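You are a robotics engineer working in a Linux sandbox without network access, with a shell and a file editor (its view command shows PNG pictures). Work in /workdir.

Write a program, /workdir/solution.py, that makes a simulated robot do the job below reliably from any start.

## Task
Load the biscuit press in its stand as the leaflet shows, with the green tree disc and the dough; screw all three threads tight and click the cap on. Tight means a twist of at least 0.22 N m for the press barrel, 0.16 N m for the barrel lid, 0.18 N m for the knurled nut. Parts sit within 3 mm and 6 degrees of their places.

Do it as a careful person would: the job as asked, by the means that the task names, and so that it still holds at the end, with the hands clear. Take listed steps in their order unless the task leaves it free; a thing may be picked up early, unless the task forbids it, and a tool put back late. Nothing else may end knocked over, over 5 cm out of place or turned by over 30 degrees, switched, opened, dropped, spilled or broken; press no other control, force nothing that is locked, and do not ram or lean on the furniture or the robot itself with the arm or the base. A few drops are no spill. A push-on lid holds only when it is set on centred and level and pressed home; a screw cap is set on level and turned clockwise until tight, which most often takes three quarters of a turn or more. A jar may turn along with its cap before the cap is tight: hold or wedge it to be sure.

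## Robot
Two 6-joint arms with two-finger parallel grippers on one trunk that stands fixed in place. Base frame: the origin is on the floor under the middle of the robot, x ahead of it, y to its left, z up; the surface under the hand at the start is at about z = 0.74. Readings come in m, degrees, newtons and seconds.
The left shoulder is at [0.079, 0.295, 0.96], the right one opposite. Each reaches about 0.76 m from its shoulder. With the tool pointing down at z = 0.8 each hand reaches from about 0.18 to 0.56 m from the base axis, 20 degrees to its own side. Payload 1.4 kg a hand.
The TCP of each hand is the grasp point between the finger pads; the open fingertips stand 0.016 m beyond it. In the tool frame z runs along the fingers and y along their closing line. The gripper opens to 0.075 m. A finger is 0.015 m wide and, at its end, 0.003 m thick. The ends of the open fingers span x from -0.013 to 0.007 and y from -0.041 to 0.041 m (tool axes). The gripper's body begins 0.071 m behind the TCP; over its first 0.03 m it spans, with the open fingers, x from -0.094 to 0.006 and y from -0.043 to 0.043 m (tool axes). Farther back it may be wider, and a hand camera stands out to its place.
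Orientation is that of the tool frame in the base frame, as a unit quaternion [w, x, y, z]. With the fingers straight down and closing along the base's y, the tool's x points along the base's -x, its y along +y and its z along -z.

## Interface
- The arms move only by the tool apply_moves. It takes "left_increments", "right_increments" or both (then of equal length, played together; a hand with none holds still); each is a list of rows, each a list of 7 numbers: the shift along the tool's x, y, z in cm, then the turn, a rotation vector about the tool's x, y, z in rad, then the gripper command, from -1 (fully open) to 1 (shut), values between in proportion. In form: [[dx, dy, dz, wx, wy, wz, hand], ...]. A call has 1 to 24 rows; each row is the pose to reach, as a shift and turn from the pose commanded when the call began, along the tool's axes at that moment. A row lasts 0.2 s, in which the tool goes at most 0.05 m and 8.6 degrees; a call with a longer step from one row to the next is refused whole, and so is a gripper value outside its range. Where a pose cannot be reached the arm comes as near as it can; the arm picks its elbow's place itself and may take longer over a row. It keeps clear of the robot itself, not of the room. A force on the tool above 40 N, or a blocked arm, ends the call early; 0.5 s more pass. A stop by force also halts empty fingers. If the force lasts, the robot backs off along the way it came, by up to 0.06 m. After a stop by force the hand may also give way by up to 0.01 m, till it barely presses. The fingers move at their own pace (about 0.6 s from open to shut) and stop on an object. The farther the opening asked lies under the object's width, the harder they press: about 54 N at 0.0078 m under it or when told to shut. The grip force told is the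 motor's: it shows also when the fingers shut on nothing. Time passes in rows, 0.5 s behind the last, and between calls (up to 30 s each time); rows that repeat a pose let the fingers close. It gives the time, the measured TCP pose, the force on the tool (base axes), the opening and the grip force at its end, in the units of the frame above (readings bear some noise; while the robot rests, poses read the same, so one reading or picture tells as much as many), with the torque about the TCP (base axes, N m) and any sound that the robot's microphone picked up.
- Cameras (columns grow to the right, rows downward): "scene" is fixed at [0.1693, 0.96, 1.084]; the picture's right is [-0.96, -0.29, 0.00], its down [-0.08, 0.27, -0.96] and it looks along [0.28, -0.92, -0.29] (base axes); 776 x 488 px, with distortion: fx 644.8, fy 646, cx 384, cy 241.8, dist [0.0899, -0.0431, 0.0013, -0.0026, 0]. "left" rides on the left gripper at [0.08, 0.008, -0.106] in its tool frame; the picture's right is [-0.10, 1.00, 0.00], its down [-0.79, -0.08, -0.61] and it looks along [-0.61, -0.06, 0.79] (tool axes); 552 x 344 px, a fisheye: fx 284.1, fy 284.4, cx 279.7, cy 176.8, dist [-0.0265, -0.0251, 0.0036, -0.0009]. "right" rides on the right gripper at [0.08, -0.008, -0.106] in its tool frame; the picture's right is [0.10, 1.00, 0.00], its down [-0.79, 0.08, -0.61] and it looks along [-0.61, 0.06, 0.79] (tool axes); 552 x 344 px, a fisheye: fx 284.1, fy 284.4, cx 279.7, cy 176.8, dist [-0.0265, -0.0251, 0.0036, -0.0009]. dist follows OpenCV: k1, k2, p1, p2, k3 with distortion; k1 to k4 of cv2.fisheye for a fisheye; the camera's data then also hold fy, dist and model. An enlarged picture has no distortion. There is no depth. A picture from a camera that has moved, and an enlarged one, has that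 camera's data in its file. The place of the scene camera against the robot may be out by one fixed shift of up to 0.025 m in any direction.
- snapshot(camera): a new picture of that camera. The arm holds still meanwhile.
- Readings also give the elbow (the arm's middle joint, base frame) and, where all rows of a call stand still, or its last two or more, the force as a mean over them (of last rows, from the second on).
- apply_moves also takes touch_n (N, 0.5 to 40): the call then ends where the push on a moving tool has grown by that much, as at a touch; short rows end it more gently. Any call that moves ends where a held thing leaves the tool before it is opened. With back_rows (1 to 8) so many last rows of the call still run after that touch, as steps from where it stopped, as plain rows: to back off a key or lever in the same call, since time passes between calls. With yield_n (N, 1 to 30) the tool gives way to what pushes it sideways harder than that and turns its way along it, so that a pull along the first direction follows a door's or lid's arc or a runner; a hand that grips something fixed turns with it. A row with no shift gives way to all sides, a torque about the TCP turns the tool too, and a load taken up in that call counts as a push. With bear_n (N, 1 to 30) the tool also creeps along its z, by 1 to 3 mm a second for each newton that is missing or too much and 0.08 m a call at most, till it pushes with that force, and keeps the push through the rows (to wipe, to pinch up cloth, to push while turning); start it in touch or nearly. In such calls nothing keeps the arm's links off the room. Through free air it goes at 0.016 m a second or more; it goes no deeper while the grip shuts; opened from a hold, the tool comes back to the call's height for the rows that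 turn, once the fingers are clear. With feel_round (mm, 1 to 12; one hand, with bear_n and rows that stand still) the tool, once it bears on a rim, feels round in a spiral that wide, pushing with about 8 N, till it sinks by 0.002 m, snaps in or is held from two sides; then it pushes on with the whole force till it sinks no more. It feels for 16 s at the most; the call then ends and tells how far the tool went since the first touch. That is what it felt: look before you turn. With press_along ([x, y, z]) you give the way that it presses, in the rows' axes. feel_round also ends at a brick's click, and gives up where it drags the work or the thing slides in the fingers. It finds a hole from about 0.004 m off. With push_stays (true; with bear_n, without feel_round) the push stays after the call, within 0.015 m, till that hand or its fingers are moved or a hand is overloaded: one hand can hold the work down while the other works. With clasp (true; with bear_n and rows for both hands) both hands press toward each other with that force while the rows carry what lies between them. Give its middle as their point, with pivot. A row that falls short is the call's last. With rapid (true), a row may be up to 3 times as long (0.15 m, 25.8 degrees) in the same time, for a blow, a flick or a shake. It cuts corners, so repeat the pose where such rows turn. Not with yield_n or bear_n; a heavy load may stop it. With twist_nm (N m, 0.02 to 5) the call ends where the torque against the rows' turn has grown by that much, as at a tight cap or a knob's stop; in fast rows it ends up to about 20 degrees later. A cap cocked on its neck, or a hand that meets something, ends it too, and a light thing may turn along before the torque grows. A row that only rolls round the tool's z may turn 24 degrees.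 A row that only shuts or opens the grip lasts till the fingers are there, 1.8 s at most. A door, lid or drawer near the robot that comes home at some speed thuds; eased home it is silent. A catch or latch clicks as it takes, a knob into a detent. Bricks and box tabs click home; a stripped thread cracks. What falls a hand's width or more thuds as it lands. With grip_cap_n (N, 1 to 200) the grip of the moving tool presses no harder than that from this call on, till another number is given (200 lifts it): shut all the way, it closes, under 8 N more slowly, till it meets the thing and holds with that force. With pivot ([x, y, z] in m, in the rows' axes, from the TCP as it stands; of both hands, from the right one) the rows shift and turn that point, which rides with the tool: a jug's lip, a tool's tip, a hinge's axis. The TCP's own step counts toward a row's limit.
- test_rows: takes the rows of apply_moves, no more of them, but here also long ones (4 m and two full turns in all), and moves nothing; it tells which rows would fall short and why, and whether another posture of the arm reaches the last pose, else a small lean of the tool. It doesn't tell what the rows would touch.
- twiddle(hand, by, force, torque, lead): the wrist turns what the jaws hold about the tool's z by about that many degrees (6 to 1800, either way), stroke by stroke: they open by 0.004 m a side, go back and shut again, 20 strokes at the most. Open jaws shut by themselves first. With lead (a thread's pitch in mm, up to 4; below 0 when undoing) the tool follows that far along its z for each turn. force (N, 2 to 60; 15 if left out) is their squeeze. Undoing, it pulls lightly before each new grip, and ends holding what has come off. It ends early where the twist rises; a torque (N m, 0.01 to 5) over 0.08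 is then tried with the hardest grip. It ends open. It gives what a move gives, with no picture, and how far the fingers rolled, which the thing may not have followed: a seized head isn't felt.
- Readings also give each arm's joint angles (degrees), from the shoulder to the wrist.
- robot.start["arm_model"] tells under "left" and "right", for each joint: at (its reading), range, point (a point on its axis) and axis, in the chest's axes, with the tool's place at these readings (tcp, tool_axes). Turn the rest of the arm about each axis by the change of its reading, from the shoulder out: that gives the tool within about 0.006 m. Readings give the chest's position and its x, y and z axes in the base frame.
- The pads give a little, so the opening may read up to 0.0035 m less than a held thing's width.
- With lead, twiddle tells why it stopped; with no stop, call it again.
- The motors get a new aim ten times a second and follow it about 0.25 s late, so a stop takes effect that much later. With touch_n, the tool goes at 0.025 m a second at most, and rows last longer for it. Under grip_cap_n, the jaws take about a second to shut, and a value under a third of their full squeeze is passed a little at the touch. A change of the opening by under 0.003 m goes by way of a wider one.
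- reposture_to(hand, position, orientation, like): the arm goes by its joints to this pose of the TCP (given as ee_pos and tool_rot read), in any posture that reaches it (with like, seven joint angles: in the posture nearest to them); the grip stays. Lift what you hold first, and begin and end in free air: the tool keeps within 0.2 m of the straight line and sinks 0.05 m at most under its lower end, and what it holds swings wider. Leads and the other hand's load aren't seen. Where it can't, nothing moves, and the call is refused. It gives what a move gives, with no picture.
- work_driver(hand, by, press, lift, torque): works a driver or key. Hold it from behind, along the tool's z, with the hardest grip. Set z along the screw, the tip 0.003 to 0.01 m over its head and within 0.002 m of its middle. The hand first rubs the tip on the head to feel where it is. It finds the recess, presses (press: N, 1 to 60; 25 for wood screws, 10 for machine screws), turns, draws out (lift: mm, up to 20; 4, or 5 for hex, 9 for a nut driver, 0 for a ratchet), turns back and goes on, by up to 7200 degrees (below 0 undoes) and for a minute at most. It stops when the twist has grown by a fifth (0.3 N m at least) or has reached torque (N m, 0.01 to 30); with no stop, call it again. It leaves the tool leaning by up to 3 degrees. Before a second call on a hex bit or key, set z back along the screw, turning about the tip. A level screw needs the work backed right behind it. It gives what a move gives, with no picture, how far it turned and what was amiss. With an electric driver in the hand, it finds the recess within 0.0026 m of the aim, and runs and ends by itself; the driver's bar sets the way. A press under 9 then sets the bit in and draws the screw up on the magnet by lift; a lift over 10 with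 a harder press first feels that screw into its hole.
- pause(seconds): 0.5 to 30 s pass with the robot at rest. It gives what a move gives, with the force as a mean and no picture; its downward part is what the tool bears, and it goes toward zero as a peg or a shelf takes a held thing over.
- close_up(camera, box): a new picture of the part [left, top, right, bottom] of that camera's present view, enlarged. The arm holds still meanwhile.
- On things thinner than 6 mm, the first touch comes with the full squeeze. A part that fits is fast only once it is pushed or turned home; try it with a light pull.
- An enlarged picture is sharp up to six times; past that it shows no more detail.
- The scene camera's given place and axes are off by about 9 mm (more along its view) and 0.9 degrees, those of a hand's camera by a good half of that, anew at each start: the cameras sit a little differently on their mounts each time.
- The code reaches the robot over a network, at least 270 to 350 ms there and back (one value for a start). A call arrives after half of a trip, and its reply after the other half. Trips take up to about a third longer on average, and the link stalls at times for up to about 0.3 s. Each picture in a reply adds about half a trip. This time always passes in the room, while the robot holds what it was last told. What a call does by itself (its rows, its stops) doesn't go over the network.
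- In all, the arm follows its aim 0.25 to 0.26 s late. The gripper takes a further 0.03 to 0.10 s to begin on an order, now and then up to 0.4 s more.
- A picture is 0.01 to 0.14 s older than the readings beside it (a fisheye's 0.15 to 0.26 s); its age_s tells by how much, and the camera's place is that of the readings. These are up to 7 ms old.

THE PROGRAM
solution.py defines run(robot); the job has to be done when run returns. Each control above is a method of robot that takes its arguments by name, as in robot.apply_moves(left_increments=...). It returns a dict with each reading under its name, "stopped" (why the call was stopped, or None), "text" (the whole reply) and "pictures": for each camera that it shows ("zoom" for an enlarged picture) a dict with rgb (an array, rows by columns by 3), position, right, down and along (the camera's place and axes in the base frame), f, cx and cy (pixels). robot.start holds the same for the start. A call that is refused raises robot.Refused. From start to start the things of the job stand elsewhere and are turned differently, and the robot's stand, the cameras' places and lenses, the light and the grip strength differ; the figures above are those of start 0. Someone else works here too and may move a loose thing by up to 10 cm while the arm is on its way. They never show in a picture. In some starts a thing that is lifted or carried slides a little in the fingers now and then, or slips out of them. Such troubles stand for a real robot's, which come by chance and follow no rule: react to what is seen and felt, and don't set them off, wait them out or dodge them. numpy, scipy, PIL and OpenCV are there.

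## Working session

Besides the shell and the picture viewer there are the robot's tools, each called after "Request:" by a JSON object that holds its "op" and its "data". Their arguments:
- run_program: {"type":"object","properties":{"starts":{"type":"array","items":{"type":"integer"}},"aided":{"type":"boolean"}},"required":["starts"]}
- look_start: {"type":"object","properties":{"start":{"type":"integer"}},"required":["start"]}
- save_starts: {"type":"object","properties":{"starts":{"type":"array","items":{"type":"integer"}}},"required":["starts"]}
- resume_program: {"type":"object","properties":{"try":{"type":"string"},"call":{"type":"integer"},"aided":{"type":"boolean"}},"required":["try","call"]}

Start 0 reads:
time: 0.0
left_ee_pos: [0.3268, 0.221, 0.9638]
left_tool_rot: [0.0, 0.0, 1.0, -0.002]
left_force: [-0.3, 1.0, 0.7]
left_ft_torque: [-0.01, 0.0, -0.03]
left_grip_width: 0.0751
left_grip_force: 0.2
left_joint angles: [14.1, 10.6, 0.0, 96.6, 72.6, 89.8, 14.2]
left_elbow: [0.1241, 0.2842, 1.2192]
right_ee_pos: [0.3215, -0.0899, 0.9643]
right_tool_rot: [0.002, -0.001, 1.0, -0.002]
right_force: [0.1, -0.4, 0.7]
right_ft_torque: [0.0, 0.05, -0.01]
right_grip_width: 0.0748
right_grip_force: 0.1
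right_joint angles: [34.7, 21.9, 0.0, 82.0, 76.1, 90.2, 34.5]
right_elbow: [0.1528, -0.2343, 1.2061]
chest position: [0.0, 0.0001, 0.96]
chest axes: [[1.0, 0.0, 0.0], [0.0, 1.0, 0.0], [0.0, 0.0, 1.0]]
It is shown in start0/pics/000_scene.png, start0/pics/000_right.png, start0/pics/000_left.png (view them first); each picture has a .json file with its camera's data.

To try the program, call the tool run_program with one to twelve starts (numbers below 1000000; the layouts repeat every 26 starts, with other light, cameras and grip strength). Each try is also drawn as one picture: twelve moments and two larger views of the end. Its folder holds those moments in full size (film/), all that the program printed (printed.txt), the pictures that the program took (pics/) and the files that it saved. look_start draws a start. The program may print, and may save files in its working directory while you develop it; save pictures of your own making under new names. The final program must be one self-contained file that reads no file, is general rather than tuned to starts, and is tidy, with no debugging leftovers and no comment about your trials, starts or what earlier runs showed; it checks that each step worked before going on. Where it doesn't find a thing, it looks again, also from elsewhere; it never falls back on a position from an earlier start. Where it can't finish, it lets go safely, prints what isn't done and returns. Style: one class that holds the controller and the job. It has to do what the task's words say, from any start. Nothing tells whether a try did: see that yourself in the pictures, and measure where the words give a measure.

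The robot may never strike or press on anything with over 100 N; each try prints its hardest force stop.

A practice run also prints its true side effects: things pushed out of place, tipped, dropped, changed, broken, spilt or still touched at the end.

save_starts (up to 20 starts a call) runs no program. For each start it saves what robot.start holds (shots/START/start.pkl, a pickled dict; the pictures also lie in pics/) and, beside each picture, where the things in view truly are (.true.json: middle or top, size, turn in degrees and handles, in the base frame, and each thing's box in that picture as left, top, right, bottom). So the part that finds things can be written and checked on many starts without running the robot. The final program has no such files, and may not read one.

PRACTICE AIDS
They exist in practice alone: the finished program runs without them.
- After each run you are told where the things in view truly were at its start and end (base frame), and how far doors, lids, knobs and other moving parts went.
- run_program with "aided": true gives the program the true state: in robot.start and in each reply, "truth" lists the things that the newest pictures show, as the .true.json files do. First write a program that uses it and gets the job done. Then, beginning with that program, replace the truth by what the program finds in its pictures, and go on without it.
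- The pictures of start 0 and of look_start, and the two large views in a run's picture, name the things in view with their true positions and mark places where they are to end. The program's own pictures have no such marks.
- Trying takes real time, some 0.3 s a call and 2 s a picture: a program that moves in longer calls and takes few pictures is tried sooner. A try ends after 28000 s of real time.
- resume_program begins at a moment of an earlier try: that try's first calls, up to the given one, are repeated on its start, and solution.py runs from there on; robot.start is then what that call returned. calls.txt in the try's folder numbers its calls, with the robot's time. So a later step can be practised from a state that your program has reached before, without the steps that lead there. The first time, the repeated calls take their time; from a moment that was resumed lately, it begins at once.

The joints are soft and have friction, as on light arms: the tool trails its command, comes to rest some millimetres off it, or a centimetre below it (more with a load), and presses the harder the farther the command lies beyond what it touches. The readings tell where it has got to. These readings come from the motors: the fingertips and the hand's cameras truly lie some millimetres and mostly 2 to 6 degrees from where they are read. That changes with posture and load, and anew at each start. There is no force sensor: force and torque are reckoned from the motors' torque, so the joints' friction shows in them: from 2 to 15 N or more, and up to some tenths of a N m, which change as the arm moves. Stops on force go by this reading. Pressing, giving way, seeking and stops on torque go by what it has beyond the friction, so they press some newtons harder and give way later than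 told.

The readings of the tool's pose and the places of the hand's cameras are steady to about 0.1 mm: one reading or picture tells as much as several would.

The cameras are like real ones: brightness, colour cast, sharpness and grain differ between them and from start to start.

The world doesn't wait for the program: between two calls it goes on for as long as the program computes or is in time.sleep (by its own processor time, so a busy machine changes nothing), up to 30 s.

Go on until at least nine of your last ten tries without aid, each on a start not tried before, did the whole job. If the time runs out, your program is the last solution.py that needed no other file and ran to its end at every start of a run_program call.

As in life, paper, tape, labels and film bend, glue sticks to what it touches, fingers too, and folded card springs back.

```bash
cd /workdir; ls -laR . | head -50; cat start0/pics/*.json; nproc; free -g; python3 -c "import cv2, scipy, numpy; print(cv2.__version__, scipy.__version__, numpy.__version__)"; pip list 2>/dev/null
```

```text
.:
total 16
drwxr-xr-x  4 agent agent 4096 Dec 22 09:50 .
drwxr-xr-x 22 root  root  4096 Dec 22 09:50 ..
drwxr-xr-x  2 agent agent 4096 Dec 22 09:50 pics
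drwxr-xr-x  3 agent agent 4096 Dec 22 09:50 start0

./pics:
total 8
drwxr-xr-x 2 agent agent 4096 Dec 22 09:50 .
drwxr-xr-x 4 agent agent 4096 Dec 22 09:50 ..

./start0:
total 12
drwxr-xr-x 3 agent agent 4096 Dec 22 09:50 .
drwxr-xr-x 4 agent agent 4096 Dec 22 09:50 ..
drwxr-xr-x 2 agent agent 4096 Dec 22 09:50 pics

./start0/pics:
total 956
drwxr-xr-x 2 agent agent   4096 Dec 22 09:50 .
drwxr-xr-x 3 agent agent   4096 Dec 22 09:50 ..
-rw-r--r-- 1 agent agent    273 Jan  1  1970 000_left.json
-rw-r--r-- 1 agent agent 256547 Jan  1  1970 000_left.png
-rw-r--r-- 1 agent agent    275 Jan  1  1970 000_right.json
-rw-r--r-- 1 agent agent 242782 Jan  1  1970 000_right.png
-rw-r--r-- 1 agent agent    274 Jan  1  1970 000_scene.json
-rw-r--r-- 1 agent agent 454173 Jan  1  1970 000_scene.png
{"position": [0.2476, 0.229, 1.0702], "right": [0.0969, 0.9953, -0.0039], "down": [0.7864, -0.0742, 0.6131], "along": [0.61, -0.0624, -0.79], "f": 284.1, "cx": 279.7, "cy": 176.8, "fy": 284.4, "dist": [-0.0265, -0.0251, 0.0036, -0.0009], "model": "fisheye", "age_s": 0.228}{"position": [0.2421, -0.0972, 1.0694], "right": [-0.0999, 0.995, -0.003], "down": [0.7842, 0.0806, 0.6153], "along": [0.6125, 0.059, -0.7883], "f": 284.1, "cx": 279.7, "cy": 176.8, "fy": 284.4, "dist": [-0.0265, -0.0251, 0.0036, -0.0009], "model": "fisheye", "age_s": 0.218}{"position": [0.1693, 0.96, 1.084], "right": [-0.9569, -0.2905, 0.0], "down": [-0.0833, 0.2743, -0.958], "along": [0.2783, -0.9167, -0.2867], "f": 644.8, "cx": 384.0, "cy": 241.8, "fy": 646.0, "dist": [0.0899, -0.0431, 0.0013, -0.0026, 0], "model": "radial", "age_s": 0.092}2
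               total        used        free      shared  buff/cache   available
Mem:               3           0           3           0           0           3
Swap:              0           0           0
4.12.0 1.16.1 2.3.5
```

View /workdir/start0/pics/000_scene.png

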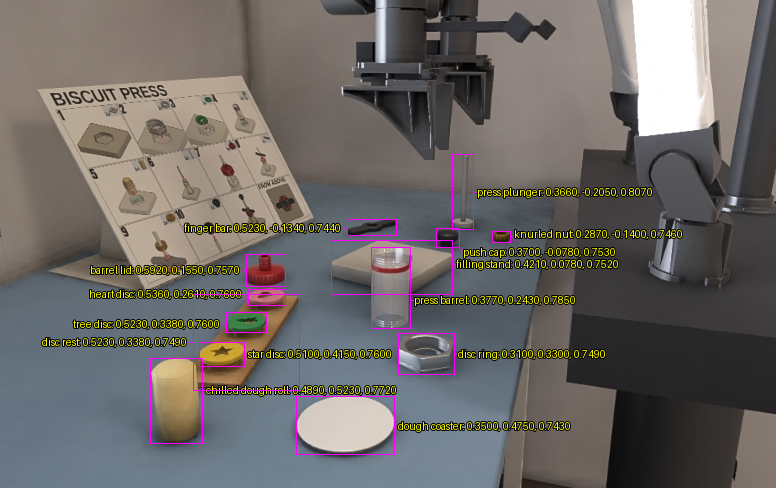

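View /workdir/start0/pics/000_right.png

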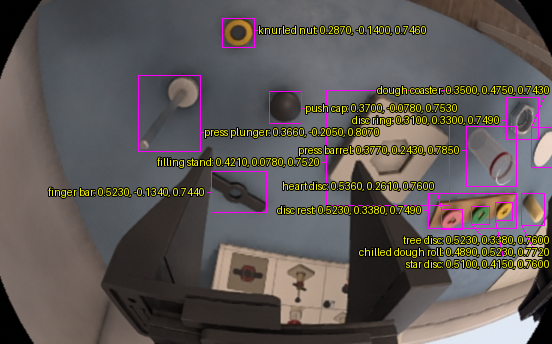

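View /workdir/start0/pics/000_left.png

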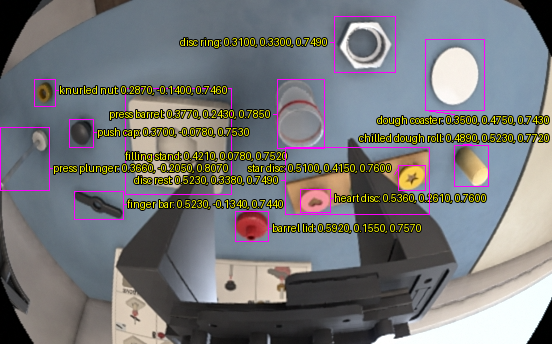

